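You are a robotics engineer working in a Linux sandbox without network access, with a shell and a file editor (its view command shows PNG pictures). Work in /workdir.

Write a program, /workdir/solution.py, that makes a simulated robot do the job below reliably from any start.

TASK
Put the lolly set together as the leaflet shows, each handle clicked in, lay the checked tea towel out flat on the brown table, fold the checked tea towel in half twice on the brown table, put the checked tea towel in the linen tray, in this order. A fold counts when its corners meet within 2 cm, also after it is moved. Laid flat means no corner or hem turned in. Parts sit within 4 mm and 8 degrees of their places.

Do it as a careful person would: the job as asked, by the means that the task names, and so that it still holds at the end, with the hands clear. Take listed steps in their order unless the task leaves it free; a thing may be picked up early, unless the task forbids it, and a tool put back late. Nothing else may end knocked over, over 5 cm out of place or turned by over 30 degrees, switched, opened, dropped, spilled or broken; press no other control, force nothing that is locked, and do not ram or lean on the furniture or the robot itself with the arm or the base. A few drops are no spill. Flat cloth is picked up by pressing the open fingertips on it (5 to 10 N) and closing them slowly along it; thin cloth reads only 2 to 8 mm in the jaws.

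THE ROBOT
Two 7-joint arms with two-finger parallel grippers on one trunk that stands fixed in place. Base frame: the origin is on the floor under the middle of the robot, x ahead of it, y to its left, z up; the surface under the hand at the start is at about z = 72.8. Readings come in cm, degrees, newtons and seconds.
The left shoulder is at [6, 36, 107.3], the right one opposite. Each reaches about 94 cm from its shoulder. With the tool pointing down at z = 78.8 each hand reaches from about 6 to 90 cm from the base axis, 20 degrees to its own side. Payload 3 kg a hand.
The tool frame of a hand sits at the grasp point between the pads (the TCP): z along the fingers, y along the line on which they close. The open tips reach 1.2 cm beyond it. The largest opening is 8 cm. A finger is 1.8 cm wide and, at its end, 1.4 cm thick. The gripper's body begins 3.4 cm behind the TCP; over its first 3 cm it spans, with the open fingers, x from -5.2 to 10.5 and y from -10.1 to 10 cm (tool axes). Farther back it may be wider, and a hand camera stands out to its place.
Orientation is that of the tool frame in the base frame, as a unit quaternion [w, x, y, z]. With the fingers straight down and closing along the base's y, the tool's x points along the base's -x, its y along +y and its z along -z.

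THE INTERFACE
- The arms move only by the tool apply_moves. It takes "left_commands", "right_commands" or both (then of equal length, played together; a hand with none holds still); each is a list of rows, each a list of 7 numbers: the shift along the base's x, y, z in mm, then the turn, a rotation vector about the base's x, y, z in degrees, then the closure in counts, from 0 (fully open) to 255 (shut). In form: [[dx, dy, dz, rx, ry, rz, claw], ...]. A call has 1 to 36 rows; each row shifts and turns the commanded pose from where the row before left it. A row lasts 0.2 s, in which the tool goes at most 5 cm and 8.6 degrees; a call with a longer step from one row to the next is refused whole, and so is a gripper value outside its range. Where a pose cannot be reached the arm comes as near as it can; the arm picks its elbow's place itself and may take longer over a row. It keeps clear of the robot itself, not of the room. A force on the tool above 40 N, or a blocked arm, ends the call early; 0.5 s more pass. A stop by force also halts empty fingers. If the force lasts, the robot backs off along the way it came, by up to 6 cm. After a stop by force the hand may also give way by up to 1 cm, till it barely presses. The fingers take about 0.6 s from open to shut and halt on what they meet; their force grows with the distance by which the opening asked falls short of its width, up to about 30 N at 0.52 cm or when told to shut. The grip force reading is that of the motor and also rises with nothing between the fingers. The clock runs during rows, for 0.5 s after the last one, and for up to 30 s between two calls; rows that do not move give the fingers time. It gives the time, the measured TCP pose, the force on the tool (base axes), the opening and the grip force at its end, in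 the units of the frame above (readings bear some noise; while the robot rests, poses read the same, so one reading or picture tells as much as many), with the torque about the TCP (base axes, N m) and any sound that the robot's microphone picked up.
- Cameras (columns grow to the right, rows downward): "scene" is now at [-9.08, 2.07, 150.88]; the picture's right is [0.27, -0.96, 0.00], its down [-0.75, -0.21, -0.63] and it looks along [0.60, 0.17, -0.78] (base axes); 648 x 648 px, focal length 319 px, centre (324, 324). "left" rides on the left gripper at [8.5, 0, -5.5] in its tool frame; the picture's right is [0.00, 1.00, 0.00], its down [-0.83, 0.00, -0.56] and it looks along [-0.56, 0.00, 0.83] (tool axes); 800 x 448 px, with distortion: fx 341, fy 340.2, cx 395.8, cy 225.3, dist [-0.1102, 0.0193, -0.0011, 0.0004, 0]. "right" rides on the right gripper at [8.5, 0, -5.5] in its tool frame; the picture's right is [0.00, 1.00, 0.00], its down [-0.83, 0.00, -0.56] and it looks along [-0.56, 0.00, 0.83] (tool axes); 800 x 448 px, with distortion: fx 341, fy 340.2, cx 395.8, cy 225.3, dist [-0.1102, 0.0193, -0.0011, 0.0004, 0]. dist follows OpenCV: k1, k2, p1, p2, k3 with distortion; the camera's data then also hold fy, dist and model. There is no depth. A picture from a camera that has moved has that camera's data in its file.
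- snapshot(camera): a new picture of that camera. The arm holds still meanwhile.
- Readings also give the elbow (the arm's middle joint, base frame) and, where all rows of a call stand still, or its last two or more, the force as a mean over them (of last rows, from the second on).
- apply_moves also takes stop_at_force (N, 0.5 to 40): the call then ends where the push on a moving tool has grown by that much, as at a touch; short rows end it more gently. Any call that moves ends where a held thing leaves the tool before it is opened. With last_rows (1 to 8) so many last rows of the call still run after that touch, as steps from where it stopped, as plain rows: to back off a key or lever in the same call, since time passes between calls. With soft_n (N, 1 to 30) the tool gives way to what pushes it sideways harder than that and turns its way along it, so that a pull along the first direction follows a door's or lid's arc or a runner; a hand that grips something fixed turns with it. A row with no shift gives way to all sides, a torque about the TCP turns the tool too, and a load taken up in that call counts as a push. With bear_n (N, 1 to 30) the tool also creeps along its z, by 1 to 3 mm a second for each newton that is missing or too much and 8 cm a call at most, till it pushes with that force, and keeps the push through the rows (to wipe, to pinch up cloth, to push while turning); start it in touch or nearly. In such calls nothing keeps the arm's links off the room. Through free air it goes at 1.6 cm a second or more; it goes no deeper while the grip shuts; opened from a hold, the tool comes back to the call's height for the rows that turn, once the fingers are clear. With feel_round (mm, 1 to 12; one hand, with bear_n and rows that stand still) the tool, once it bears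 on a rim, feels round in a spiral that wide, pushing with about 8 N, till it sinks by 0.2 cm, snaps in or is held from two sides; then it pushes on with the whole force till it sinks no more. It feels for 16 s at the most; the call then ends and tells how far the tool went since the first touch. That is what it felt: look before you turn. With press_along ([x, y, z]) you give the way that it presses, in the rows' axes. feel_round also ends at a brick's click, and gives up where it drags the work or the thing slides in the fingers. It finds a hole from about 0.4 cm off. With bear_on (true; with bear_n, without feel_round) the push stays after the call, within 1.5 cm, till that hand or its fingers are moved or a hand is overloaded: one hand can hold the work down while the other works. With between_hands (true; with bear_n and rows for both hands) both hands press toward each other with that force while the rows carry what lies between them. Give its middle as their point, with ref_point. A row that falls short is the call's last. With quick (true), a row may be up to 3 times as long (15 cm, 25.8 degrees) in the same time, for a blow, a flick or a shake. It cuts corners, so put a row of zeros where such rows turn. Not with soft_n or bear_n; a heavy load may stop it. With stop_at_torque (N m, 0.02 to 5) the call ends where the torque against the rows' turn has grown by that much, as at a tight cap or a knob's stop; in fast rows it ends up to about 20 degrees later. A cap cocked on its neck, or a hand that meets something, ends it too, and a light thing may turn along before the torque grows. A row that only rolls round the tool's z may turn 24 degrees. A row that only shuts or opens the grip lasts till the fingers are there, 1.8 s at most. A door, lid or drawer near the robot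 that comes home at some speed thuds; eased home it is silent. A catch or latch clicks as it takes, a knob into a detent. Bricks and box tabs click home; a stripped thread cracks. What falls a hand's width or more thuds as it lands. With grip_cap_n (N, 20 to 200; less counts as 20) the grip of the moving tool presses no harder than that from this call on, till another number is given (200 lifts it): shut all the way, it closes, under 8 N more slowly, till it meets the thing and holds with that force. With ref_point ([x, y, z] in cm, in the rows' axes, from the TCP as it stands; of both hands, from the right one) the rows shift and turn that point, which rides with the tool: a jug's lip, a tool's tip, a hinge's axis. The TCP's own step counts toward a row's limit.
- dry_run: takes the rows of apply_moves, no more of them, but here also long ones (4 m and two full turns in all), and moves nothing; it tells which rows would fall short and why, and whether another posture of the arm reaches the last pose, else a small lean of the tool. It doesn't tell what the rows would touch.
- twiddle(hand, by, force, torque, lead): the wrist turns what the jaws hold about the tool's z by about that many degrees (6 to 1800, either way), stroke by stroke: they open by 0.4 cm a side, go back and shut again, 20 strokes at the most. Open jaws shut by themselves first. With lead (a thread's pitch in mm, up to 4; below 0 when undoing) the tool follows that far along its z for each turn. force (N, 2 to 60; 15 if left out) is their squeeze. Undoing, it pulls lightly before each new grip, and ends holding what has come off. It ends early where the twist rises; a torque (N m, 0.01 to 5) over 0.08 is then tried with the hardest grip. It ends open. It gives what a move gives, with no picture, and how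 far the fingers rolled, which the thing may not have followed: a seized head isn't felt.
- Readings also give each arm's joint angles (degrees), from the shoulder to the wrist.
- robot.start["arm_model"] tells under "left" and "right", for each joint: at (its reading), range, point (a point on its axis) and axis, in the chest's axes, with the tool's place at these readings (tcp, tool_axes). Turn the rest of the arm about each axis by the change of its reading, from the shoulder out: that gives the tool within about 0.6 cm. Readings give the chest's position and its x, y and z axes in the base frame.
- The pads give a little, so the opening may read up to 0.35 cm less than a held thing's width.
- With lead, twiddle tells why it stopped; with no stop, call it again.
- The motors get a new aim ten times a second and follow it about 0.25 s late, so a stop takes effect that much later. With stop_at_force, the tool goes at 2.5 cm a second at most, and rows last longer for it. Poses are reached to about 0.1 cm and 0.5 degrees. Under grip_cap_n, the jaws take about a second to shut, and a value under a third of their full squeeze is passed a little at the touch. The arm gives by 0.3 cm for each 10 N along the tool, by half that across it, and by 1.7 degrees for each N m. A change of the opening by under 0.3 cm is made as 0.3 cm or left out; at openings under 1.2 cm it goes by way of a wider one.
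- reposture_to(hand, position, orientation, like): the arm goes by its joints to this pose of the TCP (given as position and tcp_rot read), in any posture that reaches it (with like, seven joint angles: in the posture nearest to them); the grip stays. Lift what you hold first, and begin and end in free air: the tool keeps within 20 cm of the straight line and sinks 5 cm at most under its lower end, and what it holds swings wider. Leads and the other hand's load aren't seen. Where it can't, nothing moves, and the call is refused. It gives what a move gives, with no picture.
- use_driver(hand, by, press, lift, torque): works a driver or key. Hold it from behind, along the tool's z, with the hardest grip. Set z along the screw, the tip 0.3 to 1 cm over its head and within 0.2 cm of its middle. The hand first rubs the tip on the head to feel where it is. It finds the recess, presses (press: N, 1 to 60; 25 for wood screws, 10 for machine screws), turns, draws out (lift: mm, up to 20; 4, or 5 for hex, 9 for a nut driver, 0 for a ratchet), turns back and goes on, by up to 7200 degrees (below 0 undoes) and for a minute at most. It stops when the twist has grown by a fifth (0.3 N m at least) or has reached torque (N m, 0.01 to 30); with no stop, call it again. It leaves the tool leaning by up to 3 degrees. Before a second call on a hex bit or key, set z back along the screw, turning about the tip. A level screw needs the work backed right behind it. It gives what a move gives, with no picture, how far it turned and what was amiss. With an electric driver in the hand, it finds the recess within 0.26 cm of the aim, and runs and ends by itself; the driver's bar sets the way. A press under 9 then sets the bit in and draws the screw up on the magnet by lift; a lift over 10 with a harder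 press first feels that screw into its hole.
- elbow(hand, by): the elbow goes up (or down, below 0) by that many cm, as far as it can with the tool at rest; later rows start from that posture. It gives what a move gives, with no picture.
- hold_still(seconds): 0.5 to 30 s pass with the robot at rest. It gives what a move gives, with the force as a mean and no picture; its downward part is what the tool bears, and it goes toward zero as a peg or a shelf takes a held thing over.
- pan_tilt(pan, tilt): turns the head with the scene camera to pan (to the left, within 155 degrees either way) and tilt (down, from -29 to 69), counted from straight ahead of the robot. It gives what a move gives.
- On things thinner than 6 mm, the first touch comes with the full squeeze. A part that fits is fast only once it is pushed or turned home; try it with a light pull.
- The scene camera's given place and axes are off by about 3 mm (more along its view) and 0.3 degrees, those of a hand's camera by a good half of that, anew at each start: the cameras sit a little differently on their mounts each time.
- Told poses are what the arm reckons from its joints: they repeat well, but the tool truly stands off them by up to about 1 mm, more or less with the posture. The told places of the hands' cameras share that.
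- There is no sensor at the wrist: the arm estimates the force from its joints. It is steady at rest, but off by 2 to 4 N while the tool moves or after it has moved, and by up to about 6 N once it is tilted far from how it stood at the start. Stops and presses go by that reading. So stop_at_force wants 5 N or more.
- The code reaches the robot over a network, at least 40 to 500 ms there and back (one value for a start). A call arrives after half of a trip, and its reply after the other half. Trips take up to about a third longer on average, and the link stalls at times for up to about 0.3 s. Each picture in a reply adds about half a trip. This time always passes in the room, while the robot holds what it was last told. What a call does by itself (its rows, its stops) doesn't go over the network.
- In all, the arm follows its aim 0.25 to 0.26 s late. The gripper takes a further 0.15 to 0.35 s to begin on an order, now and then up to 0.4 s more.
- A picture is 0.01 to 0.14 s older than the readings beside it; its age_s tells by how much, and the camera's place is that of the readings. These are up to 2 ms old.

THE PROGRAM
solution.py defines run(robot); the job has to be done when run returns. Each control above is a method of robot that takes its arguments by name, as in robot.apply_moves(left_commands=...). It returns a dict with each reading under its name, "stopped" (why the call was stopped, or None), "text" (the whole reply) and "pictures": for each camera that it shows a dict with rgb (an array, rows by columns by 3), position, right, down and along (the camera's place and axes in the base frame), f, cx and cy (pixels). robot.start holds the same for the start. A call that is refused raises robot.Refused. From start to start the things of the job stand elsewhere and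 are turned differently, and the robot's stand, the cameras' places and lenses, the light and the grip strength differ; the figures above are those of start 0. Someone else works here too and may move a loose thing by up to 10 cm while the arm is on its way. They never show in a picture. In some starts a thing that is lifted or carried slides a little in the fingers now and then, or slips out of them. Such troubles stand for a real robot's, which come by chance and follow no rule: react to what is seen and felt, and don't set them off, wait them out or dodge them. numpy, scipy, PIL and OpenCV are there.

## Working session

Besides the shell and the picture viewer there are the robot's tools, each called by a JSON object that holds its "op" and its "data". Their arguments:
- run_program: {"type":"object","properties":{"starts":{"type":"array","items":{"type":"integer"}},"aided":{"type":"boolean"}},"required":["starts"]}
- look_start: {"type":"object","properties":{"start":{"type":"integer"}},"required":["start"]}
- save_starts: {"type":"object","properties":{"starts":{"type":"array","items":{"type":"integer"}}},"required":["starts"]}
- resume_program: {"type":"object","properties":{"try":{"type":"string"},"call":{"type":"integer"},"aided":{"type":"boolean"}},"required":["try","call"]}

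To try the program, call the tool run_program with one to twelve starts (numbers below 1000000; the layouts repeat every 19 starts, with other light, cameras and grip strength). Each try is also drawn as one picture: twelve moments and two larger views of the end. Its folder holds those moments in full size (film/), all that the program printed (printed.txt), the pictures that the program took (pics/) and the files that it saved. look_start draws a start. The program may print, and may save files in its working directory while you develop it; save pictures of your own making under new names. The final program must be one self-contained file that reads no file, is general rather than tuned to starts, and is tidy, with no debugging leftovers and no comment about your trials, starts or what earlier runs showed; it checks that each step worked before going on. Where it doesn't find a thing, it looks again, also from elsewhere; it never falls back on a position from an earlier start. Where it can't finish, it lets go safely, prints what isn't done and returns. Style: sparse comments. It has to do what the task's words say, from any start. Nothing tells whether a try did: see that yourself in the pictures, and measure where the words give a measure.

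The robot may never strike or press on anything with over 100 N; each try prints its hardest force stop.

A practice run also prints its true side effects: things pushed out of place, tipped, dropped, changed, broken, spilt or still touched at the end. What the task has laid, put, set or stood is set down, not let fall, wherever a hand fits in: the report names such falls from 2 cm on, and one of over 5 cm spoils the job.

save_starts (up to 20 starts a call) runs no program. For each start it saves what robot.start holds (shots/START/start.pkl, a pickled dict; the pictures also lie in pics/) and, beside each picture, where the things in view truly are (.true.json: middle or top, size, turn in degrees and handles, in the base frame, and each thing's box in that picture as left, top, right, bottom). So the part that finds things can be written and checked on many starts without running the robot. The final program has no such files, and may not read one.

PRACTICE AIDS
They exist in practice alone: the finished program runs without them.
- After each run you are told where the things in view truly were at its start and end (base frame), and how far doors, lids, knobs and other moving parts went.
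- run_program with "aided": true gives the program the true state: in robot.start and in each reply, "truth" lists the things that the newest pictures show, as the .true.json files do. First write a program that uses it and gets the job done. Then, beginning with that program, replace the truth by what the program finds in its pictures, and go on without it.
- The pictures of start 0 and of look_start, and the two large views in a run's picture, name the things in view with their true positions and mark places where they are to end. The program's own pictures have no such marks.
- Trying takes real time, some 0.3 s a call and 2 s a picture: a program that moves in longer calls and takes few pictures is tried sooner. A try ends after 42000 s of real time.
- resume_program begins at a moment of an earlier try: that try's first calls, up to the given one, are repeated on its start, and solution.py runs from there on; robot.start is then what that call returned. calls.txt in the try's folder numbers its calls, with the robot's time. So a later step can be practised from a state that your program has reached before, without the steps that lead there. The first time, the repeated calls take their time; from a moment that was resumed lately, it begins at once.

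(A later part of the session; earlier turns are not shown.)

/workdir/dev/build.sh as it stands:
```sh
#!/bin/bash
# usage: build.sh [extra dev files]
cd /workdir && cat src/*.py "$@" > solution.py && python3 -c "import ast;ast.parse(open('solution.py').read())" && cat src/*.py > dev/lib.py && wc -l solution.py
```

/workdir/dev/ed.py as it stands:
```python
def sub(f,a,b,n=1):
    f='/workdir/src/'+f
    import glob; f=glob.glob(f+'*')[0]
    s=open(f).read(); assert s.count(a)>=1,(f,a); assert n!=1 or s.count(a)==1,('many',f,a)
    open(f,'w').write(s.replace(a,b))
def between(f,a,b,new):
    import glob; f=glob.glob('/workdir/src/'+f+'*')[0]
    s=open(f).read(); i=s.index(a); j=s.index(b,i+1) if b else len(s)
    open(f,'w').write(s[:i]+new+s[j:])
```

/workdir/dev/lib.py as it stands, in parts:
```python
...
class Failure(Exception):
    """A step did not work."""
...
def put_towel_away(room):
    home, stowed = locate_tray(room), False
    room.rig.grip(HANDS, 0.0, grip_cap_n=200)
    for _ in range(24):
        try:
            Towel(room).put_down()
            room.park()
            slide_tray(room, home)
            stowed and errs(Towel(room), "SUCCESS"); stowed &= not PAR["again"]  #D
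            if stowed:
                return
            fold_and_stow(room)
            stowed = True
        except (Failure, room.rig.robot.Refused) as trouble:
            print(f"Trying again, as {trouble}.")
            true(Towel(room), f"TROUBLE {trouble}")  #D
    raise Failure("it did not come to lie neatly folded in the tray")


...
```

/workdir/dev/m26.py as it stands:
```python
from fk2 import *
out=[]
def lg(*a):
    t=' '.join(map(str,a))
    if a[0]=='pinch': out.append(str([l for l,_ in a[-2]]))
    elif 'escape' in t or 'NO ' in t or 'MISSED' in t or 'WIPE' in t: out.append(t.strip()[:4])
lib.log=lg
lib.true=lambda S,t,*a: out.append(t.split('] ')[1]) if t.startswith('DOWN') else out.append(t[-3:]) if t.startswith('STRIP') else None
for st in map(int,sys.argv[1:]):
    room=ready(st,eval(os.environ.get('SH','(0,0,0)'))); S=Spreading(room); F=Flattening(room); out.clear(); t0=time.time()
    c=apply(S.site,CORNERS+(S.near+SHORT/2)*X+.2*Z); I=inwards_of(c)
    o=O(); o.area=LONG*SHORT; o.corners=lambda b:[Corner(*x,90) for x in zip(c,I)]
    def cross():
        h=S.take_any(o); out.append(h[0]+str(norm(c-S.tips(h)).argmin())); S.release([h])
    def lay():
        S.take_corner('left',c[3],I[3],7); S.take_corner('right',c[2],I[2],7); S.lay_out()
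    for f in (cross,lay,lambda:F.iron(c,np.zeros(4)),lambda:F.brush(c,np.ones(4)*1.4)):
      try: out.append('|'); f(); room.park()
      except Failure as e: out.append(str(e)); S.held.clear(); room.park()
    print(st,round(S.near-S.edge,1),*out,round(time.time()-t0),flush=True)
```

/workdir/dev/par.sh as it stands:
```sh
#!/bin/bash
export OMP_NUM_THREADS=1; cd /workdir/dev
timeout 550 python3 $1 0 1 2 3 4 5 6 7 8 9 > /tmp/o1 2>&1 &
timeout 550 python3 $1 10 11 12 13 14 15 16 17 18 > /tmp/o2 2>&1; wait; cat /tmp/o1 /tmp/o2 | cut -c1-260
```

```bash
cd /workdir/dev && sed -i 's/lambda:F.iron(c,np.zeros(4)),lambda:F.brush(c,np.ones(4)\*1.4))/lambda:F.iron(c))/' m26.py && cat fk2.py | head -70 && cat m15.py && cat sm.py
```

```text
from fake import *
lib.LOGFILE[0]=open('/dev/null','w')
lib.tell=lib.true=lib.errs=lambda *a:None; lib.PAR={}
class O:
    def __init__(s,*a): pass
    def corner_like(s,tip,inward,w): return Corner(tip,inward,90)
    def span(s,c,d): return c.tip+d*c.inward,5
    def square(s,t,i): return t
    def reach(s,t,i): return 0
lib.Outline=O
def pr(s,h,g,*a): s.move(h,g); return False
Rig.probe=pr
lib.locate_tray=lambda room:room.park()
def take(s,hand,part,grasp,joints):
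    s.room.travel({hand:backed(s.pick_pose(part,grasp),10)},{hand:joints}); s.rig.move(hand,s.pick_pose(part,grasp)); s.room.carried[hand]=part.shape,inverse(part.pose)@s.rig.pose(hand)
Assembly.take=take
def ready(st,shift=(0,0,0)):
    room=fake_room(st); room.loose=[]; rig=room.rig; rig.robot.floor={h:.2 for h in HANDS}
    for t in [room.table]+room.things(): t.pose=shifted(t.pose,np.array(shift,float))
    A=Assembly(room); room.seated={k:Thing(s,A.seat(k)) for k,(s,_) in enumerate(SEATS)}
    for _ in range(3):
        if not A.make_room(): break
        room.park()
    room.tray=Thing(TRAY_WALLS,room.tray.pose); room.rim=room.rim_site(); room.heap=np.zeros((0,3))
    return room
def real(run):
    d=load_room(run).d; r=FakeRobot(0); r.start.update(d['start']); r.arms={h:Arm(r.start,h) for h in HANDS}
    r.q={h:np.array(r.start[h+'_joint angles']) for h in HANDS}; r.T={h:read_pose(r.start,h) for h in HANDS}
    rig=Rig(r); rig.mounts=d['mounts']; room=load_room(run,rig); room.park(); r.floor={h:.2 for h in HANDS}
    room.tray=Thing(TRAY_WALLS,room.tray.pose); room.rim=room.rim_site(); room.heap=np.zeros((0,3)); return room
FakeRobot.dry_run=lambda s,**k:dict(text='every row is in reach')
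O.bound=lambda s,t,*w:t
from fake import *
lib.LOGFILE[0]=open('/dev/null','w')
lib.tell=lib.true=lib.errs=lambda *a:None; lib.PAR={}
class O:
    def __init__(s,*a): pass
    def corner_like(s,tip,inward,w): return Corner(tip,inward,90)
    def span(s,c,d): return c.tip+d*c.inward,5
    def square(s,t,i): return t
    def reach(s,t,i): return 0
lib.Outline=O; O.bound=lambda s,t,*w:t; FakeRobot.dry_run=lambda s,**k:dict(text="")
def pr(s,h,g,*a): s.move(h,g); return False
Rig.probe=pr; Rim.check_packet=lambda *a:None
lib.locate_tray=lambda room:room.park()
def take(s,hand,part,grasp,joints):
    s.room.travel({hand:backed(s.pick_pose(part,grasp),10)},{hand:joints}); s.rig.move(hand,s.pick_pose(part,grasp)); s.room.carried[hand]=part.shape,inverse(part.pose)@s.rig.pose(hand)
Assembly.take=take
for st in map(int,sys.argv[1:]):
    t0=time.time()
    room=fake_room(st); room.loose=[]; rig=room.rig; rig.robot.floor={h:.2 for h in HANDS}; out=[]
    A=Assembly(room); room.seated={k:Thing(s,A.seat(k)) for k,(s,_) in enumerate(SEATS)}
    for _ in range(3):
        if not A.make_room(): break
        out.append('M'); room.park()
    room.tray=Thing(TRAY_WALLS,room.tray.pose); home=room.tray.pose; room.rim=room.rim_site()
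    S=Folding(room); R=Rim(room); out.append(f'rim{room.rim[:2,3].round()} free {Thing(LANE,room.rim).distance(room.stand.skin).min():.0f},{Thing(LANE,room.rim).distance(room.block.skin).min():.0f},{Thing(SHEET,S.site).distance(room.stand.skin).min():.0f}')
    lib.log=lambda *a: setattr(lib,'LAST',a) or out.append(' '.join(str(np.round(x,1) if not isinstance(x,(str,list)) else x) for x in a)) if a[0] in('berth','PARK escape') or a[0]=='fold options' and min(a[1],default=9e9)>1e9 else None
    pinch=S.pinch; carry=S.carry; follow=R.follow
    rb=lambda:room.room_between({x:rig.joints(x) for x in HANDS})
    ln=lambda:'/'.join(f'{angle_between(rig.pose(h)[:3,2],-Z):.0f}' for h in HANDS)
    def p2(g,*a):
        pinch(g,*a); out.append(f'P{ln()}<{rb():.0f}>')
    def c2(*a,**k):
        carry(*a,**k); out.append((ln() if ln()!='0/0' else '')+(f'<{rb():.0f}>' if rb()<4 else '.'))
    def f2(*a,**k):
        follow(*a,**k); c=min(clearance(room.solids(h,rig.pose(h)),room.obstacles(room.tray)) for h in HANDS)
        if c<2.5 or rb()<2: out.append(f'!{a[-1][:2]}{c:.1f}<{rb():.0f}>')
    S.pinch=p2; S.carry=c2; R.follow=f2
    try:
        R.room.rim=room.rim_site(); _,c=Spreading(room).close_ups(apply(S.site,CORNERS))
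        side,hm=S.near_end(S.check_half(S.fold_once(c))); out.append(f'slide{np.round(gap(side,room.rim))}'); side=R.fold_again(side,hm); R.draw_out(side); b=R.berth(); room.park(); slide_tray(room,b@frame(R=rot(Z,90)))
        R.lay_in(b); room.park(); slide_tray(room,home)
    except Failure as e:
        import traceback; out.append('FAIL '+str(e)[:20]+str([f.name for f in traceback.extract_tb(e.__traceback__)][1:])+str([rig.place(h).round() for h in HANDS]))
    print(st,' '.join(out),round(time.time()-t0),flush=True)
# sm.py run-prefix [starts]: one compact line per cycle
import sys,re,glob
for d in sorted(glob.glob(f'/workdir/runs/{sys.argv[1]}_start*')):
    if sys.argv[2:] and d.split('start')[1] not in sys.argv[2:]: continue
    out=[]; on=False
    for l in open(d+'/log.txt'):
        m=re.match(r'\[(\d+) \S+ (\d+)r\]\s+(.*)',l)
        if not m: continue
        n,t,s=m.groups(); w=s.split()
        r1=lambda x:' '.join(('%.1f'%float(v)).replace('0.','.',abs(float(v))<.95) for v in re.findall(r'-?\d+\.?\d*|inf',x))
        if w[0]=='ASSEMBLED' or w[0]=='felt': on or out.append(f'{t}r'); on=True
        if not on: continue
        if w[0]=='hang': out.append('h%.0f'%float(w[1]))
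        elif w[0]=='stretch': out.append('s%.0f'%float(w[2]))
        elif w[0]=='taut': out.append('t%.0f'%float(w[1]))
        elif w[0]=='SHEET': out.append(f'c{n}')
        elif w[0]=='FLAWS': out.append('['+r1(s)+']')
        elif w[0]=='IRON': out.append('I')
        elif w[0] in('MISSED','NO','WIPE','dry'): out.append(w[0])
        elif w[0]=='TROUBLE': out.append(f'c{n} !'+re.split(r' -?\d',s[8:])[0].replace('the towel','T')[:36]+f' {t}r\n   ')
        elif w[0] in('FOLD1','FOLD2','PACKET','SUCCESS'): out.append(f'c{n} '+w[0]+('['+r1(s[6:].split('|')[0])+']' if '|' in s else '')+' '+' '.join(re.findall(r'(?<=\d\d:)[\d.]+|(?<=max )[\d.]+',s))+(f' {t}r\n   ' if w[0]=='SUCCESS' else ''))
    print(d.split('_')[-1],*out)
```

```bash
cd /workdir/dev && ./par.sh m26.py
```

```text
0 0.2 | [0] l2 | [35] [0] | [1, 1] [0, 0] 7
1 3.8 | [0] l2 | [0] [0] | [1, 1] [0, 0] 7
2 3.0 | [0] l2 | [12] [12] | [1, 1] [0, 0] 7
3 3.8 | [0] l2 | [24] [0] | [1, 1] [0, 0] 7
4 4.3 | [0] l2 | [0] [12] | [1, 1] [0, 0] 8
5 3.8 | [0] l2 | [0] [24] | [1, 1] [0, 0] 8
6 3.8 | [0] l2 | [35] [0] | [1, 12] [0, 12] 7
7 3.3 | [0] r3 | [0] [12] | [12, 1] [12, 0] 7
8 3.0 | [0] l2 | [12] [12] | [1, 1] [0, 0] 7
9 3.0 | [0] l2 | [24] [35] | [1, 1] [0, 0] 8
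10 2.1 | [0] l2 | [35] [0] | [1, 24] [0, 35] 7
11 1.1 | [0] l2 | [35] [0] | [1, 1] [0, 24] 7
12 0.2 | [0] r3 | [0] [12] | [12, 1] [12, 0] 7
13 3.0 | [0] l2 | [12] [0] | [1, 12] [0, 24] 7
14 2.1 | [0] r3 | [0] [24] | [12, 1] [12, 0] 7
15 4.8 | [0] l2 | [0] [0] | [12, 1] [12, 0] 7
16 4.8 | [0] l2 | [0] [0] | [1, 1] [0, 12] 7
17 3.0 | [0] l2 | [0] [0] | [1, 12] [0, 12] 7
18 3.8 | [12] r1 | [24] [12] | [12, 1] [12, 0] 7
```

```bash
cd /workdir/dev && ./par.sh m15.py; grep -n "def elbow" fake.py
```

```text
0 M rim[36.  4.] free 14,4,12 P0/0<3> . . . slide[13. 45.] berth 1.3 [34. 20.] 10 31
1 M rim[40. -4.] free 18,9,13 P12/24<3> 12/0. 0/25. 0/40. slide[ 9. 15.] berth 0.9 [26. 32.] 0 32
2 M rim[35.  0.] free 25,15,13 P0/0<3> 0/12<4> 12/0. 25/0. slide[ 8. 15.] berth 0.8 [20. 34.] 30 31
3 M rim[36.  4.] free 22,16,12 P0/12<5> . . 12/0. slide[11. 30.] berth 1.0 [24. 26.] 30 30
4 M rim[33. -4.] free 18,7,11 P0/0<4> . . 0/12. slide[11. 15.] berth 0.9 [32. 32.] 0 30
5 M rim[30. -3.] free 19,10,14 P0/0<8> . . . slide[10. 15.] berth 0.9 [30. 40.] 10 29
6 M rim[33.  5.] free 12,4,12 P0/0<2> <4> . 12/0. slide[11. 30.] berth 1.1 [38. 16.] 10 21
7 rim[41. -4.] free 31,22,13 P12/0<3> 12/0<4> 0/12. 0/25. slide[ 8. 15.] berth 1.0 [22. 36.] 10 21
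8 M rim[34. -0.] free 27,20,13 P0/0<3> 0/12. 12/0. 25/0. slide[ 8. 15.] berth 0.9 [20. 36.] 30 29
9 rim[26. -0.] free 29,22,13 P0/0<6> 0/12. . 12/0. slide[ 8. 15.] berth 0.9 [30. 34.] 40 28
10 rim[37. 14.] free 27,3,26 P0/12<4> 0/12. . . slide[11. 30.] berth 1.3 [36.  4.] 20 21
11 M rim[33.  4.] free 24,11,12 P0/0<6> . . 25/0. slide[11. 30.] berth 0.9 [30. 18.] 30 31
12 M rim[43. -6.] free 27,19,11 P12/0<3> 12/0<3> 0/12. 0/25. slide[ 8. 15.] berth 0.8 [18. 38.] 10 23
13 M rim[40.  3.] free 18,8,13 P0/12<4> <3> 12/0. 25/0. slide[11. 30.] berth 1.1 [30. 22.] 0 29
14 M rim[40. -5.] free 30,22,12 P12/0<5> 12/0<4> 0/12. 0/25. slide[ 8. 15.] berth 0.8 [28. 34.] 0 22
15 M rim[40. -6.] free 20,10,12 P12/12<3> 12/0. 0/12. 0/25. slide[ 9. 15.] berth 0.9 [28. 34.] 0 31
16 M rim[38. -2.] free 16,4,13 P12/24<4> 12/0<3> 0/12. 0/25. slide[6. 0.] berth 1.0 [32. 30.] 0 31
17 M rim[38.  3.] free 12,4,12 P0/12<4> 0/12. . 25/0. slide[12. 30.] berth 1.1 [32. 22.] 10 22
18 M rim[39. -5.] free 35,24,12 P24/0<6> 12/0<4> 0/12. 0/25. slide[ 8. 15.] berth 0.9 [26. 32.] 0 23
```

```bash
cd /workdir/dev && cat > e.py <<'EOF'
from ed import *
sub('90','''            print(f"Trying again, as {trouble}.")
''','''            reason = trouble
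''')
sub('90','''    raise Failure("it did not come to lie neatly folded in the tray")''','''    raise Failure(reason)''')
EOF
python3 e.py && sed -i "s/elif w\[0\] in('MISSED','NO','WIPE','dry')/elif w[0] in('MISSED','NO','SHORT')/" sm.py && ./build.sh
```

```text
2882 solution.py
```

{"op": "run_program", "data": {"starts": [39,42,56,57,40,43,44,45,67,50,54,52], "aided": true}}

```text
start 39: the program ran to its end; ended at 1933 s after 740 calls; force stops 2, the hardest at 50 N; side effects: du towel is still touched; picture: runs/115_start39/film.png
truly, at the start (base frame, cm): 
truly, at the end (base frame, cm): lolly stand middle [40.2, -52.6, 74.2], turned -87.0 degrees; filling funnel middle [44.0, -52.4, 76.4], turned -62.0 degrees; lolly mould middle [38.4, -47.1, 76.5], turned 92.0 degrees; lolly mould middle [38.7, -52.6, 76.5], turned 92.0 degrees; lolly mould middle [38.9, -58.2, 76.5], turned -88.0 degrees; lolly handle middle [38.7, -52.6, 79.4], turned 93.0 degrees; lolly handle middle [38.9, -58.2, 79.4], turned -87.0 degrees; lolly handle middle [38.4, -47.1, 79.4], turned 93.0 degrees; checked tea towel middle [45.1, -3.0, 72.4], its own corners [[33.0, -25.5, 74.2], [57.7, -29.4, 73.0], [60.8, 21.5, 72.2], [41.3, 15.9, 73.9]], 68% lying open; brown table top [65.9, -9.3, 72.1], turned -99.0 degrees; drying block middle [56.6, -46.8, 73.6], turned -99.0 degrees; linen tray middle [61.0, 37.1, 73.8], turned -81.0 degrees
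EXC TimeoutError()

start 42: the program ran to its end; ended at 2041 s after 857 calls; force stops 1, the hardest at 40 N; side effects: du towel is still touched; picture: runs/115_start42/film.png
truly, at the start (base frame, cm): 
truly, at the end (base frame, cm): lolly stand middle [43.6, -46.4, 74.7], turned 142.0 degrees; filling funnel middle [41.2, -49.3, 76.9], turned 23.0 degrees; lolly mould middle [44.6, -45.2, 77.0], turned -38.0 degrees; lolly mould middle [40.2, -41.7, 77.0], turned -38.0 degrees; lolly mould middle [49.0, -48.6, 77.0], turned -38.0 degrees; lolly handle middle [44.6, -45.2, 80.0], turned -38.0 degrees; lolly handle middle [49.0, -48.6, 80.0], turned -38.0 degrees; lolly handle middle [40.2, -41.7, 80.0], turned -37.0 degrees; checked tea towel middle [62.1, 0.9, 76.6], its own corners [[58.0, 14.5, 72.7], [62.5, 13.9, 74.4], [58.0, -15.2, 94.2], [54.0, 8.6, 72.7]], 19% lying open; brown table top [72.4, -1.0, 72.6], turned -103.0 degrees; tray top [70.6, 38.9, 73.2], turned -91.0 degrees; linen tray middle [70.6, 38.9, 74.4], turned -91.0 degrees; drying block middle [60.6, -37.8, 74.1], turned -103.0 degrees; lolly set leaflet middle [85.7, -41.6, 85.9], turned -96.0 degrees
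EXC TimeoutError()

start 56: the program ran to its end; ended at 1985 s after 825 calls; force stops 4, the hardest at 40 N; side effects: du towel is still touched; picture: runs/115_start56/film.png
truly, at the start (base frame, cm): 
truly, at the end (base frame, cm): lolly stand middle [43.5, -59.1, 75.0], turned -11.0 degrees; filling funnel middle [44.2, -55.4, 77.2], turned -59.0 degrees; lolly mould middle [37.7, -59.6, 77.3], turned -11.0 degrees; lolly mould middle [48.7, -61.7, 77.3], turned -11.0 degrees; lolly mould middle [43.2, -60.7, 77.3], turned -11.0 degrees; lolly handle middle [48.7, -61.7, 80.2], turned -11.0 degrees; lolly handle middle [43.2, -60.7, 80.2], turned -11.0 degrees; lolly handle middle [37.7, -59.6, 80.2], turned -11.0 degrees; checked tea towel middle [63.0, -15.0, 74.0], its own corners [[52.4, -8.9, 73.0], [69.4, 12.3, 80.7], [42.3, -26.7, 73.6], [71.3, -42.2, 73.0]], 52% lying open; brown table top [71.2, -17.7, 72.9], turned -101.0 degrees; tray top [66.4, 23.0, 73.5], turned -94.0 degrees; linen tray middle [66.4, 23.0, 74.6], turned -94.0 degrees; drying block middle [60.4, -54.8, 74.4], turned -101.0 degrees
EXC TimeoutError()

start 57: the program ran to its end; ended at 1942 s after 802 calls; force stops 2, the hardest at 40 N; side effects: du towel is still touched; picture: runs/115_start57/film.png
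truly, at the start (base frame, cm): 
truly, at the end (base frame, cm): lolly stand middle [55.8, -26.7, 74.4], turned -74.0 degrees; filling funnel middle [59.4, -25.6, 76.6], turned 144.0 degrees; lolly mould middle [55.9, -32.4, 76.7], turned 106.0 degrees; lolly mould middle [52.7, -21.8, 76.7], turned 106.0 degrees; lolly mould middle [54.3, -27.1, 76.7], turned -74.0 degrees; lolly handle middle [54.3, -27.1, 79.6], turned 106.0 degrees; lolly handle middle [55.9, -32.4, 79.6], turned 106.0 degrees; lolly handle middle [52.7, -21.8, 79.6], turned 106.0 degrees; checked tea towel middle [54.7, 5.5, 77.2], its own corners [[56.4, -8.5, 92.7], [51.9, 9.9, 72.4], [52.4, 13.6, 72.4], [56.2, -7.3, 90.6]], 25% lying open; brown table top [66.5, 24.2, 72.3], turned -80.0 degrees; tray top [52.4, 65.5, 72.9], turned -72.0 degrees; drying block middle [70.1, -15.3, 73.8], turned -81.0 degrees; lolly set leaflet middle [87.2, -7.6, 85.6], turned -78.0 degrees
EXC TimeoutError()

start 40: the program ran to its end; ended at 2197 s after 854 calls; force stops 4, the hardest at 40 N; side effects: du towel is still touched; picture: runs/115_start40/film.png
truly, at the start (base frame, cm): 
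truly, at the end (base frame, cm): lolly stand middle [58.7, -44.3, 75.8], turned -79.0 degrees; filling funnel middle [62.4, -43.5, 78.0], turned 145.0 degrees; lolly mould middle [58.2, -50.0, 78.1], turned 101.0 degrees; lolly mould middle [57.2, -44.5, 78.1], turned 101.0 degrees; lolly mould middle [56.1, -39.1, 78.1], turned -79.0 degrees; lolly handle middle [56.1, -39.1, 81.0], turned 101.0 degrees; lolly handle middle [57.2, -44.5, 81.0], turned -79.0 degrees; lolly handle middle [58.2, -50.0, 81.0], turned 101.0 degrees; checked tea towel middle [57.7, -16.1, 113.4], its own corners [[54.3, -19.5, 84.4], [60.9, -18.2, 96.1], [57.9, -13.1, 142.1], [52.5, -12.8, 114.2]], 10% lying open; brown table top [71.7, 3.5, 73.7], turned -88.0 degrees; tray top [57.2, 46.3, 74.3], turned -116.0 degrees
EXC TimeoutError()

start 43: the program ran to its end; ended at 2110 s after 885 calls; force stops 2, the hardest at 52 N; side effects: du towel is still touched; picture: runs/115_start43/film.png
truly, at the start (base frame, cm): lolly stand middle [72.0, -11.5, 76.0], turned 81.0 degrees; filling funnel middle [47.5, -18.1, 76.6], turned -92.0 degrees; lolly mould middle [59.4, -13.2, 77.5], turned -92.0 degrees; lolly mould middle [55.2, -21.9, 77.5], turned -131.0 degrees; lolly mould middle [49.8, -41.0, 77.5], turned -92.0 degrees; lolly handle middle [54.5, -25.3, 75.5], turned -168.0 degrees; lolly handle middle [78.7, -31.0, 75.5], turned 25.0 degrees; lolly handle middle [70.9, -47.9, 75.5], turned 117.0 degrees; checked tea towel middle [63.8, 11.1, 76.1], its own corners [[54.1, 9.3, 74.0], [60.2, -2.2, 74.6], [76.0, 16.7, 74.0], [63.4, 24.6, 74.2]], 25% lying open; brown table top [78.6, 5.3, 73.9], turned -101.0 degrees; tray top [81.0, 52.1, 74.5],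 turned -117.0 degrees; drying block middle [68.0, -31.9, 75.4], turned -101.0 degrees
truly, at the end (base frame, cm): lolly stand middle [52.3, -35.3, 76.0], turned 68.0 degrees; filling funnel middle [48.8, -33.9, 78.2], turned 67.0 degrees; lolly mould middle [51.7, -41.1, 78.3], turned 68.0 degrees; lolly mould middle [55.8, -30.6, 78.3], turned 69.0 degrees; lolly mould middle [53.8, -35.8, 78.3], turned -112.0 degrees; lolly handle middle [53.8, -35.8, 81.2], turned 69.0 degrees; lolly handle middle [55.8, -30.6, 81.2], turned 68.0 degrees; lolly handle middle [51.7, -41.1, 81.2], turned 69.0 degrees; checked tea towel middle [61.4, -16.0, 115.3], its own corners [[65.7, -15.6, 88.3], [67.3, -9.5, 99.8], [59.7, -15.5, 137.6], [54.8, -13.8, 111.2]], 6% lying open; brown table top [78.6, 5.3, 73.9], turned -101.0 degrees
EXC TimeoutError()

start 44: the program ran to its end; ended at 2028 s after 842 calls; force stops 3, the hardest at 40 N; side effects: du towel is still touched; picture: runs/115_start44/film.png
truly, at the start (base frame, cm): 
truly, at the end (base frame, cm): lolly stand middle [63.0, -23.1, 74.6], turned -62.0 degrees; filling funnel middle [66.3, -21.3, 76.8], turned -173.0 degrees; lolly mould middle [59.0, -18.9, 76.9], turned 118.0 degrees; lolly mould middle [64.2, -28.8, 76.9], turned -63.0 degrees; lolly mould middle [61.6, -23.9, 76.9], turned 118.0 degrees; lolly handle middle [59.0, -18.9, 79.8], turned 118.0 degrees; checked tea towel middle [51.0, 23.4, 73.3], its own corners [[41.5, -6.1, 73.0], [73.6, 7.2, 79.3], [62.7, 47.0, 75.7], [28.5, 43.5, 73.3]], 91% lying open; brown table top [65.4, 26.1, 72.5], turned -77.0 degrees; tray top [44.7, 67.6, 73.1], turned -54.0 degrees; drying block middle [70.6, -12.2, 74.0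], turned -77.0 degrees; lolly set leaflet middle [95.1, -1.6, 85.8], turned -79.0 degrees; linen tray middle [44.7, 67.6, 74.3], turned -54.0 degrees
EXC TimeoutError()

start 45: the program ran to its end; ended at 1925 s after 795 calls; force stops 2, the hardest at 41 N; side effects: du towel is still touched; picture: runs/115_start45/film.png
truly, at the start (base frame, cm): 
truly, at the end (base frame, cm): lolly stand middle [52.4, -58.7, 74.4], turned -100.0 degrees; filling funnel middle [56.1, -59.3, 76.6], turned 114.0 degrees; lolly mould middle [49.9, -64.0, 76.7], turned 80.0 degrees; lolly mould middle [51.8, -52.9, 76.7], turned -100.0 degrees; lolly mould middle [50.9, -58.4, 76.7], turned -100.0 degrees; lolly handle middle [49.9, -64.0, 79.6], turned -100.0 degrees; lolly handle middle [51.8, -52.9, 79.6], turned -100.0 degrees; lolly handle middle [50.9, -58.4, 79.6], turned -100.0 degrees; checked tea towel middle [52.5, -8.9, 72.8], its own corners [[38.8, -31.5, 73.0], [60.6, -29.1, 72.3], [69.2, 9.0, 72.3], [46.5, 15.0, 72.3]], 57% lying open; brown table top [75.5, -14.9, 72.3], turned -100.0 degrees; tray top [71.6, 30.5, 72.9], turned -99.0 degrees; linen tray middle [71.6, 30.5, 74.0], turned -99.0 degrees; drying block middle [65.5, -52.2, 73.8], turned -100.0 degrees; lolly set leaflet middle [91.4, -46.7, 85.5], turned -102.0 degrees
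EXC TimeoutError()

start 67: the program ran to its end; ended at 2039 s after 818 calls; force stops 2, the hardest at 40 N; side effects: du towel is still touched; picture: runs/115_start67/film.png
truly, at the start (base frame, cm): 
truly, at the end (base frame, cm): lolly stand middle [78.5, -24.3, 74.9], turned 172.0 degrees; filling funnel middle [77.9, -28.0, 77.1], turned -44.0 degrees; lolly mould middle [78.7, -22.7, 77.2], turned 172.0 degrees; lolly mould middle [84.3, -23.5, 77.2], turned 171.0 degrees; lolly mould middle [73.2, -21.9, 77.2], turned -8.0 degrees; lolly handle middle [78.7, -22.7, 80.1], turned 171.0 degrees; lolly handle middle [84.3, -23.5, 80.1], turned -8.0 degrees; lolly handle middle [73.2, -21.9, 80.1], turned -8.0 degrees; checked tea towel middle [77.1, 36.2, 95.3], its own corners [[85.9, 11.5, 79.7], [81.7, 13.6, 109.2], [67.5, 60.9, 108.6], [69.5, 58.5, 81.3]], 12% lying open; brown table top [69.4, 30.0, 72.8], turned -75.0 degrees; tray top [51.7, 74.7, 73.4], turned -60.0 degrees; lolly set leaflet middle [102.1, 1.0, 86.1], turned -74.0 degrees; drying block middle [70.0, -2.6, 74.3], turned -65.0 degrees; linen tray middle [51.7, 74.7, 74.5], turned -60.0 degrees
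EXC TimeoutError()

start 50: the program ran to its end; ended at 2107 s after 891 calls; force stops 1, the hardest at 40 N; side effects: du towel is still touched; picture: runs/115_start50/film.png
truly, at the start (base frame, cm): lolly stand middle [54.6, -48.9, 74.3], turned -92.0 degrees; filling funnel middle [46.9, -25.5, 74.9], turned -81.0 degrees; lolly mould middle [54.1, -29.7, 75.8], turned -94.0 degrees; lolly mould middle [42.5, -43.4, 75.8], turned -106.0 degrees; lolly mould middle [40.8, -54.7, 75.8], turned -67.0 degrees; lolly handle middle [49.8, -66.2, 73.8], turned 57.0 degrees; lolly handle middle [68.7, -27.7, 73.8], turned 33.0 degrees; lolly handle middle [71.3, -66.3, 73.8], turned -37.0 degrees; checked tea towel middle [65.9, -8.3, 74.3], its own corners [[58.9, -14.6, 72.3], [69.7, -19.7, 75.5], [72.1, 2.3, 72.3], [63.0, -4.1, 77.0]], 24% lying open; brown table top [78.6, -14.6, 72.2], turned -102.0 degrees; tray top [74.7, 31.3, 72.8], turned -121.0 degrees; drying block middle [67.5, -51.6, 73.7], turned -102.0 degrees
truly, at the end (base frame, cm): lolly stand middle [54.7, -58.9, 74.3], turned -92.0 degrees; filling funnel middle [58.4, -58.9, 76.5], turned 51.0 degrees; lolly mould middle [53.0, -64.5, 76.6], turned -91.0 degrees; lolly mould middle [53.1, -58.9, 76.6], turned -91.0 degrees; lolly mould middle [53.3, -53.3, 76.6], turned -92.0 degrees; lolly handle middle [53.1, -58.9, 79.5], turned -91.0 degrees; lolly handle middle [53.3, -53.3, 79.5], turned -92.0 degrees; lolly handle middle [53.0, -64.5, 79.5], turned -91.0 degrees; checked tea towel middle [77.2, -14.2, 97.6], its own corners [[72.1, -24.3, 77.6], [77.9, -30.7, 109.2], [77.0, -7.9, 82.8], [82.6, 9.2, 111.2]], 24% lying open; brown table top [78.6, -14.6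, 72.2], turned -102.0 degrees; tray top [74.7, 31.8, 72.8], turned -120.0 degrees; lolly set leaflet middle [93.3, -49.8, 85.5], turned -103.0 degrees; drying block middle [67.5, -51.6, 73.7], turned -102.0 degrees; linen tray middle [74.7, 31.8, 74.0], turned -120.0 degrees
EXC TimeoutError()

start 54: the program ran to its end; ended at 1043 s after 541 calls; force stops 0; side effects: none; picture: runs/115_start54/film.png
truly, at the start (base frame, cm): 
truly, at the end (base frame, cm): 
Not done: the lolly set and the towel, as the lolly set is not complete.

start 52: the program ran to its end; ended at 1924 s after 806 calls; force stops 3, the hardest at 40 N; side effects: du towel is still touched; picture: runs/115_start52/film.png
truly, at the start (base frame, cm): lolly stand middle [58.5, -27.6, 76.0], turned -8.0 degrees; filling funnel middle [40.2, -34.3, 76.6], turned -103.0 degrees; lolly mould middle [39.8, -43.5, 77.5], turned -91.0 degrees; lolly mould middle [40.8, -50.5, 77.5], turned -103.0 degrees; lolly mould middle [39.1, -59.0, 77.5], turned -77.0 degrees; lolly handle middle [49.8, -37.2, 75.5], turned 17.0 degrees; lolly handle middle [48.4, -57.4, 75.5], turned 69.0 degrees; lolly handle middle [63.2, -71.5, 75.5], turned -68.0 degrees; checked tea towel middle [69.2, -8.4, 76.1], its own corners [[61.9, -11.6, 74.0], [72.9, -20.6, 75.2], [77.8, 1.1, 74.1], [65.4, -0.4, 78.6]], 22% lying open; brown table top [75.1, -16.3, 73.9], turned -101.0 degrees; tray top [73.9, 26.3, 74.5], turned -111.0 degrees; drying block middle [64.2, -53.3, 75.4], turned -101.0 degrees
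truly, at the end (base frame, cm): lolly stand middle [46.7, -55.3, 76.0], turned -8.0 degrees; filling funnel middle [47.3, -51.6, 78.2], turned 140.0 degrees; lolly mould middle [52.1, -57.6, 78.3], turned 172.0 degrees; lolly mould middle [46.5, -56.8, 78.3], turned -8.0 degrees; lolly mould middle [40.9, -56.1, 78.3], turned -8.0 degrees; lolly handle middle [52.1, -57.6, 81.2], turned -8.0 degrees; lolly handle middle [40.9, -56.1, 81.2], turned -8.0 degrees; lolly handle middle [46.5, -56.8, 81.2], turned -8.0 degrees; checked tea towel middle [64.3, -10.5, 75.6], its own corners [[47.9, 2.7, 74.6], [76.4, 12.4, 82.6], [43.9, -16.6, 74.0], [65.8, -38.0, 83.1]], 53% lying open; brown table top [75.1, -16.3, 73.9], turned -101.0 degrees; tray top [73.9, 26.4, 74.5], turned -111.0 degrees; linen tray middle [73.9, 26.4, 75.7], turned -111.0 degrees; drying block middle [64.2, -53.3, 75.4], turned -101.0 degrees; lolly set leaflet middle [86.2, -57.7, 87.2], turned -109.0 degrees
EXC TimeoutError()
```

```bash
cd /workdir && python3 dev/sm.py 115
```

```text
start39 1039r h45 SHORT h60 s57 t49 c391 c392 !T has not opened out 2374r
    h60 s57 t49 c460 [.2 .2 1.2 1.2 .2 11.9 .1 12.0] I t41 c493 [.6 .3 .4 .7 .0 .1 .5 .4] c521 FOLD1[-.0 .3 -.1 0.9 .4] 1.8 1.6 c566 PACKET[17.9 18.6 26.1] 2.1 c581 FOLD2 1.7 c620 !a move was stopped: stopped in row 4380r
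    h26 h22 h38 h50 SHORT s57 t45
start40 1256r h46 h56 s58 t49 c478 [.1 1.5 .3 1.0 .3 11.7 1.3 9.7] I t41 c511 [.2 1.4 .2 .1 .6 .2 .1 .3] c518 !T does not come to lie flat 2823r
    h54 s57 SHORT SHORT SHORT c551 !the arms fall short with T 3083r
    h61 SHORT s57 t49 SHORT SHORT SHORT c615 !the arms fall short with T 3716r
    SHORT SHORT SHORT SHORT SHORT SHORT SHORT SHORT SHORT h52 SHORT SHORT SHORT c659 !the arms fall short with T 3909r
    h38 h57 s57 t49 c741 [-.0 .7 .6 1.2 .3 11.8 .1 9.2] I t41 c774 [.1 .4 -.0 .3 .1 .2 .4 .1] c802 FOLD1[-.2 1.2 -.1 .6 .5] 0.7 0.9 c823 !a hand did not get to its goal 5623r
    h41 SHORT
start42 1037r h42 SHORT h52 s57 t49 c384 [.2 .1 .5 .2 .4 7.7 1.9 10.2] I t41 c416 [.1 .5 .3 .2 .2 .3 .4 .1] c445 FOLD1[-.2 .6 -.3 .3 .6] 1.0 0.8 c490 PACKET[18.0 18.6 26.4] 1.2 c505 FOLD2 1.3 c541 PACKET[16.6 17.0 26.2] 1.2 c554 SUCCESS 1.1 3376r
    h28 h58 s57 t49 c659 [.3 -.0 .5 .7 .3 10.7 2.0 8.0] I t41 c691 [.1 .4 .4 .4 .2 .2 .6 .0] c719 FOLD1[-.2 .8 -.1 .3 .3] 0.6 0.7 c764 PACKET[18.2 18.1 26.3] 1.7 c779 FOLD2 1.7 c815 PACKET[17.0 16.2 26.2] 1.8 c826 SUCCESS 1.5 5639r
    h25
start43 1053r h54 h51 SHORT s57 t49 c408 [.2 .1 .9 .4 .9 8.8 .4 7.0] I t41 c441 [.1 .4 .2 .1 .0 .3 .7 .2] c469 FOLD1[.9 1.6 -.3 1.4 .2] 3.1 1.7 c470 !the first fold is askew 2674r
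    h60 s57 t49 c530 [.1 -.0 1.4 1.6 .1 7.0 1.7 8.7] I t41 c562 [.2 .2 .1 .2 .1 .4 .1 .7] c590 FOLD1[.3 1.0 -.0 .9 .4] 2.1 0.9 c634 PACKET[18.7 19.2 27.0] 2.2 c649 FOLD2 2.2 c687 PACKET[16.7 17.4 26.5] 2.3 c699 SUCCESS 2.3 4180r
    h42 h56 s57 t49 c775 [.2 .2 1.3 .5 .3 9.8 .7 10.2] I t41 c807 [.1 .2 .1 .4 .3 .3 .3 .3] c835 FOLD1[1.0 2.1 -.3 1.2 .3] 1.4 3.0 c836 !the first fold is askew 5543r
    h40 h39 SHORT h47
start44 1044r h38 SHORT h58 s57 t49 c431 [.5 1.3 2.5 .4 .2 18.0 4.7 11.2] I t41 c464 [.2 1.2 .8 .1 .1 .7 .0 .5] c471 !T does not come to lie flat 2539r
    h58 SHORT SHORT SHORT c502 !the arms fall short with T 2805r
    SHORT SHORT SHORT SHORT SHORT SHORT SHORT SHORT SHORT h56 SHORT SHORT SHORT c545 !the arms fall short with T 3003r
    h50 h50 SHORT s57 t47 c626 [2.4 .1 .3 1.5 .7 12.8 .5 15.9] I t41 c658 [1.7 .2 .3 .6 1.1 .2 3.0 .9] c665 !T does not come to lie flat 4014r
    h50 h56 s57 t49 c737 !T is not in the right hand 4842r
    h44 h52 s57 t43 c817 [.3 .4 .3 .5 3.7 13.8 4.0 10.6] I t41
start45 1192r h43 SHORT h61 s57 t49 c406 c407 !T has not opened out 2266r
    h51 s57 t49 c465 [2.1 .3 .4 1.1 1.2 10.9 .8 14.1] I t38 c496 [1.2 .4 .1 .3 3.3 .1 5.3 1.9] c503 !T does not come to lie flat 3102r
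    h52 h55 SHORT SHORT SHORT c539 !the arms fall short with T 3396r
    h40 h54 s57 t49 c629 [.0 2.2 .7 .9 .1 18.0 1.3 8.7] I t41 c661 [.1 1.9 .1 -.1 .4 .3 .0 .4] c668 !T does not come to lie flat 4569r
    h52 s57 SHORT SHORT SHORT c702 !the arms fall short with T 4948r
    h54 SHORT h48 s57 t49 c782 [.1 2.0 -.2 .3 .3 14.6 1.6 11.7] I
start50 1274r h39 SHORT h60 s57 t49 c493 [.2 .5 .3 .2 .3 8.4 .6 11.7] I t41 c525 [.4 .3 .1 .1 .4 .3 .1 .1] c553 FOLD1[-.3 .2 -.1 .4 .3] 0.9 1.4 c557 !a side of the folded towel does not  2793r
    h36 h40 SHORT h33 h40 SHORT h54 SHORT SHORT SHORT c644 !the arms fall short with T 3757r
    h42 SHORT h58 s57 t49 c727 [.1 1.6 .6 3.0 .2 8.7 1.4 4.8] I t41 c759 [.3 1.3 .3 .4 .4 .8 .0 .3] c766 !T does not come to lie flat 4983r
    h54 s57 t49 c826 [1.7 .1 .8 .8 7.3 7.4 3.3 8.2] I t34 c859 [.7 .3 .3 .3 7.8 .3 7.3 .4] c866 !T does not come to lie flat 5767r
    h51
start52 1213r h48 SHORT s57 t49 c400 [.1 .4 2.6 .9 .3 7.3 2.9 7.7] I t41 c432 [.2 .4 .1 .2 .3 .0 .3 .0] c460 FOLD1[.1 1.5 -.3 .6 1.4] 2.0 1.5 c461 !the first fold is askew 2514r
    h30 h37 h36 h50 SHORT s57 t44 c570 [.2 .1 .5 2.5 .5 10.2 5.5 8.0] I t41 c602 [.3 .4 .2 .1 .3 .1 .1 .0] c630 FOLD1[-.2 1.5 -.4 .9 .4] 1.4 2.0 c631 !the first fold is askew 4105r
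    h38 SHORT h51 SHORT SHORT s50 h54 s57 t49 c731 [.3 2.4 1.8 -.0 2.6 25.7 .4 9.4] I t41 c765 [.4 1.0 2.3 .0 2.0 20.2 1.8 .9] c772 !T does not come to lie flat 5643r
    h52 s57
start54 763r c239 !a handle has to be put down where th 785r
    c264 !a move was stopped: stopped in row 844r
    c296 !a move was stopped: stopped in row 924r
    c309 !no handle is within reach 948r
    c321 !no handle is within reach 968r
    c333 !no handle is within reach 989r
    c345 !no handle is within reach 1008r
    c357 !no handle is within reach 1029r
    c369 !no handle is within reach 1049r
    c381 !no handle is within reach 1068r
    c394 !no handle is within reach 1089r
    c406 !no handle is within reach 1109r
    c418 !no handle is within reach 1129r
    c430 !no handle is within reach 1148r
    c442 !no handle is within reach 1169r
    c455 !no handle is within reach 1190r
    c467 !no handle is within reach 1211r
    c479 !no handle is within reach 1231r
    c491 !no handle is within reach 1251r
    c503 !no handle is within reach 1272r
    c516 !no handle is within reach 1295r
    c528 !no handle is within reach 1316r
    c540 !no handle is within reach 1336r
   
start56 687r c234 !a handle has to be put down where th 704r
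    h58 s57 t49 c419 [.0 1.6 1.9 .3 .3 10.3 .7 10.2] I t41 c451 [.2 1.2 .0 .4 .0 .3 .0 .1] c458 !T does not come to lie flat 2305r
    h52 s57 SHORT SHORT SHORT c493 !the arms fall short with T 2632r
    h27 h50 SHORT s57 t47 c578 [.2 1.7 -.0 .4 1.6 10.3 .2 10.9] I t38 c609 [.2 2.2 .1 .8 .4 .3 1.0 .2] c616 !T does not come to lie flat 3771r
    h48 SHORT h50 SHORT s57 t45 c725 [1.0 .3 -.1 .6 2.3 11.1 4.1 11.9] I t38 c758 [.1 .5 .0 .4 2.4 .5 3.8 .9] c765 !T does not come to lie flat 5332r
    h46 SHORT h58 s57
start57 1002r h42 h60 s57 t49 c425 [.6 1.8 .4 .9 1.4 20.7 .9 7.7] I t41 c457 [.2 .3 .1 .3 .3 4.6 .4 .6] I t41 c489 [.2 -.1 .2 .3 .2 5.2 .0 .5] c496 !T does not come to lie flat 2725r
    h54 h58 SHORT SHORT SHORT c533 !the arms fall short with T 3056r
    SHORT h41 h48 SHORT s57 c589 !T shows no free corner 3690r
    h52 h55 SHORT s57 t49 c672 [.7 .7 1.1 1.9 .3 9.5 1.3 10.0] I t41 c705 [.4 .7 .1 .8 .5 .5 .0 .5] c733 FOLD1[-.1 1.6 .2 .4 .3] 1.1 1.3 c734 !the first fold is askew 5253r
    h41 h34 h41 h34
start67 1017r h49 h61 SHORT SHORT SHORT c378 !the arms fall short with T 1513r
    h38 h50 s57 t47 c456 [1.6 .0 .5 -.4 .2 10.4 13.4 10.3] I t40 c487 [1.4 .2 .2 -.4 .5 .2 .1 8.8] c494 !T does not come to lie flat 2915r
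    h53 s57 SHORT c532 !a hand did not get to its goal 3255r
    h48 s58 t49 c603 [.5 .5 -.1 1.3 .1 11.8 3.0 16.7] I t41 c636 [.2 .4 .5 -.3 .0 .0 .6 9.3] I t41 c668 [.3 .2 .6 -.3 .5 .6 .4 9.5] c675 !T does not come to lie flat 4392r
    h54 s57 SHORT c714 !a hand did not get to its goal 4820r
    h51 SHORT c744 !a corner of T is not where it should 5160r
    h36 h56 s57 t49
```

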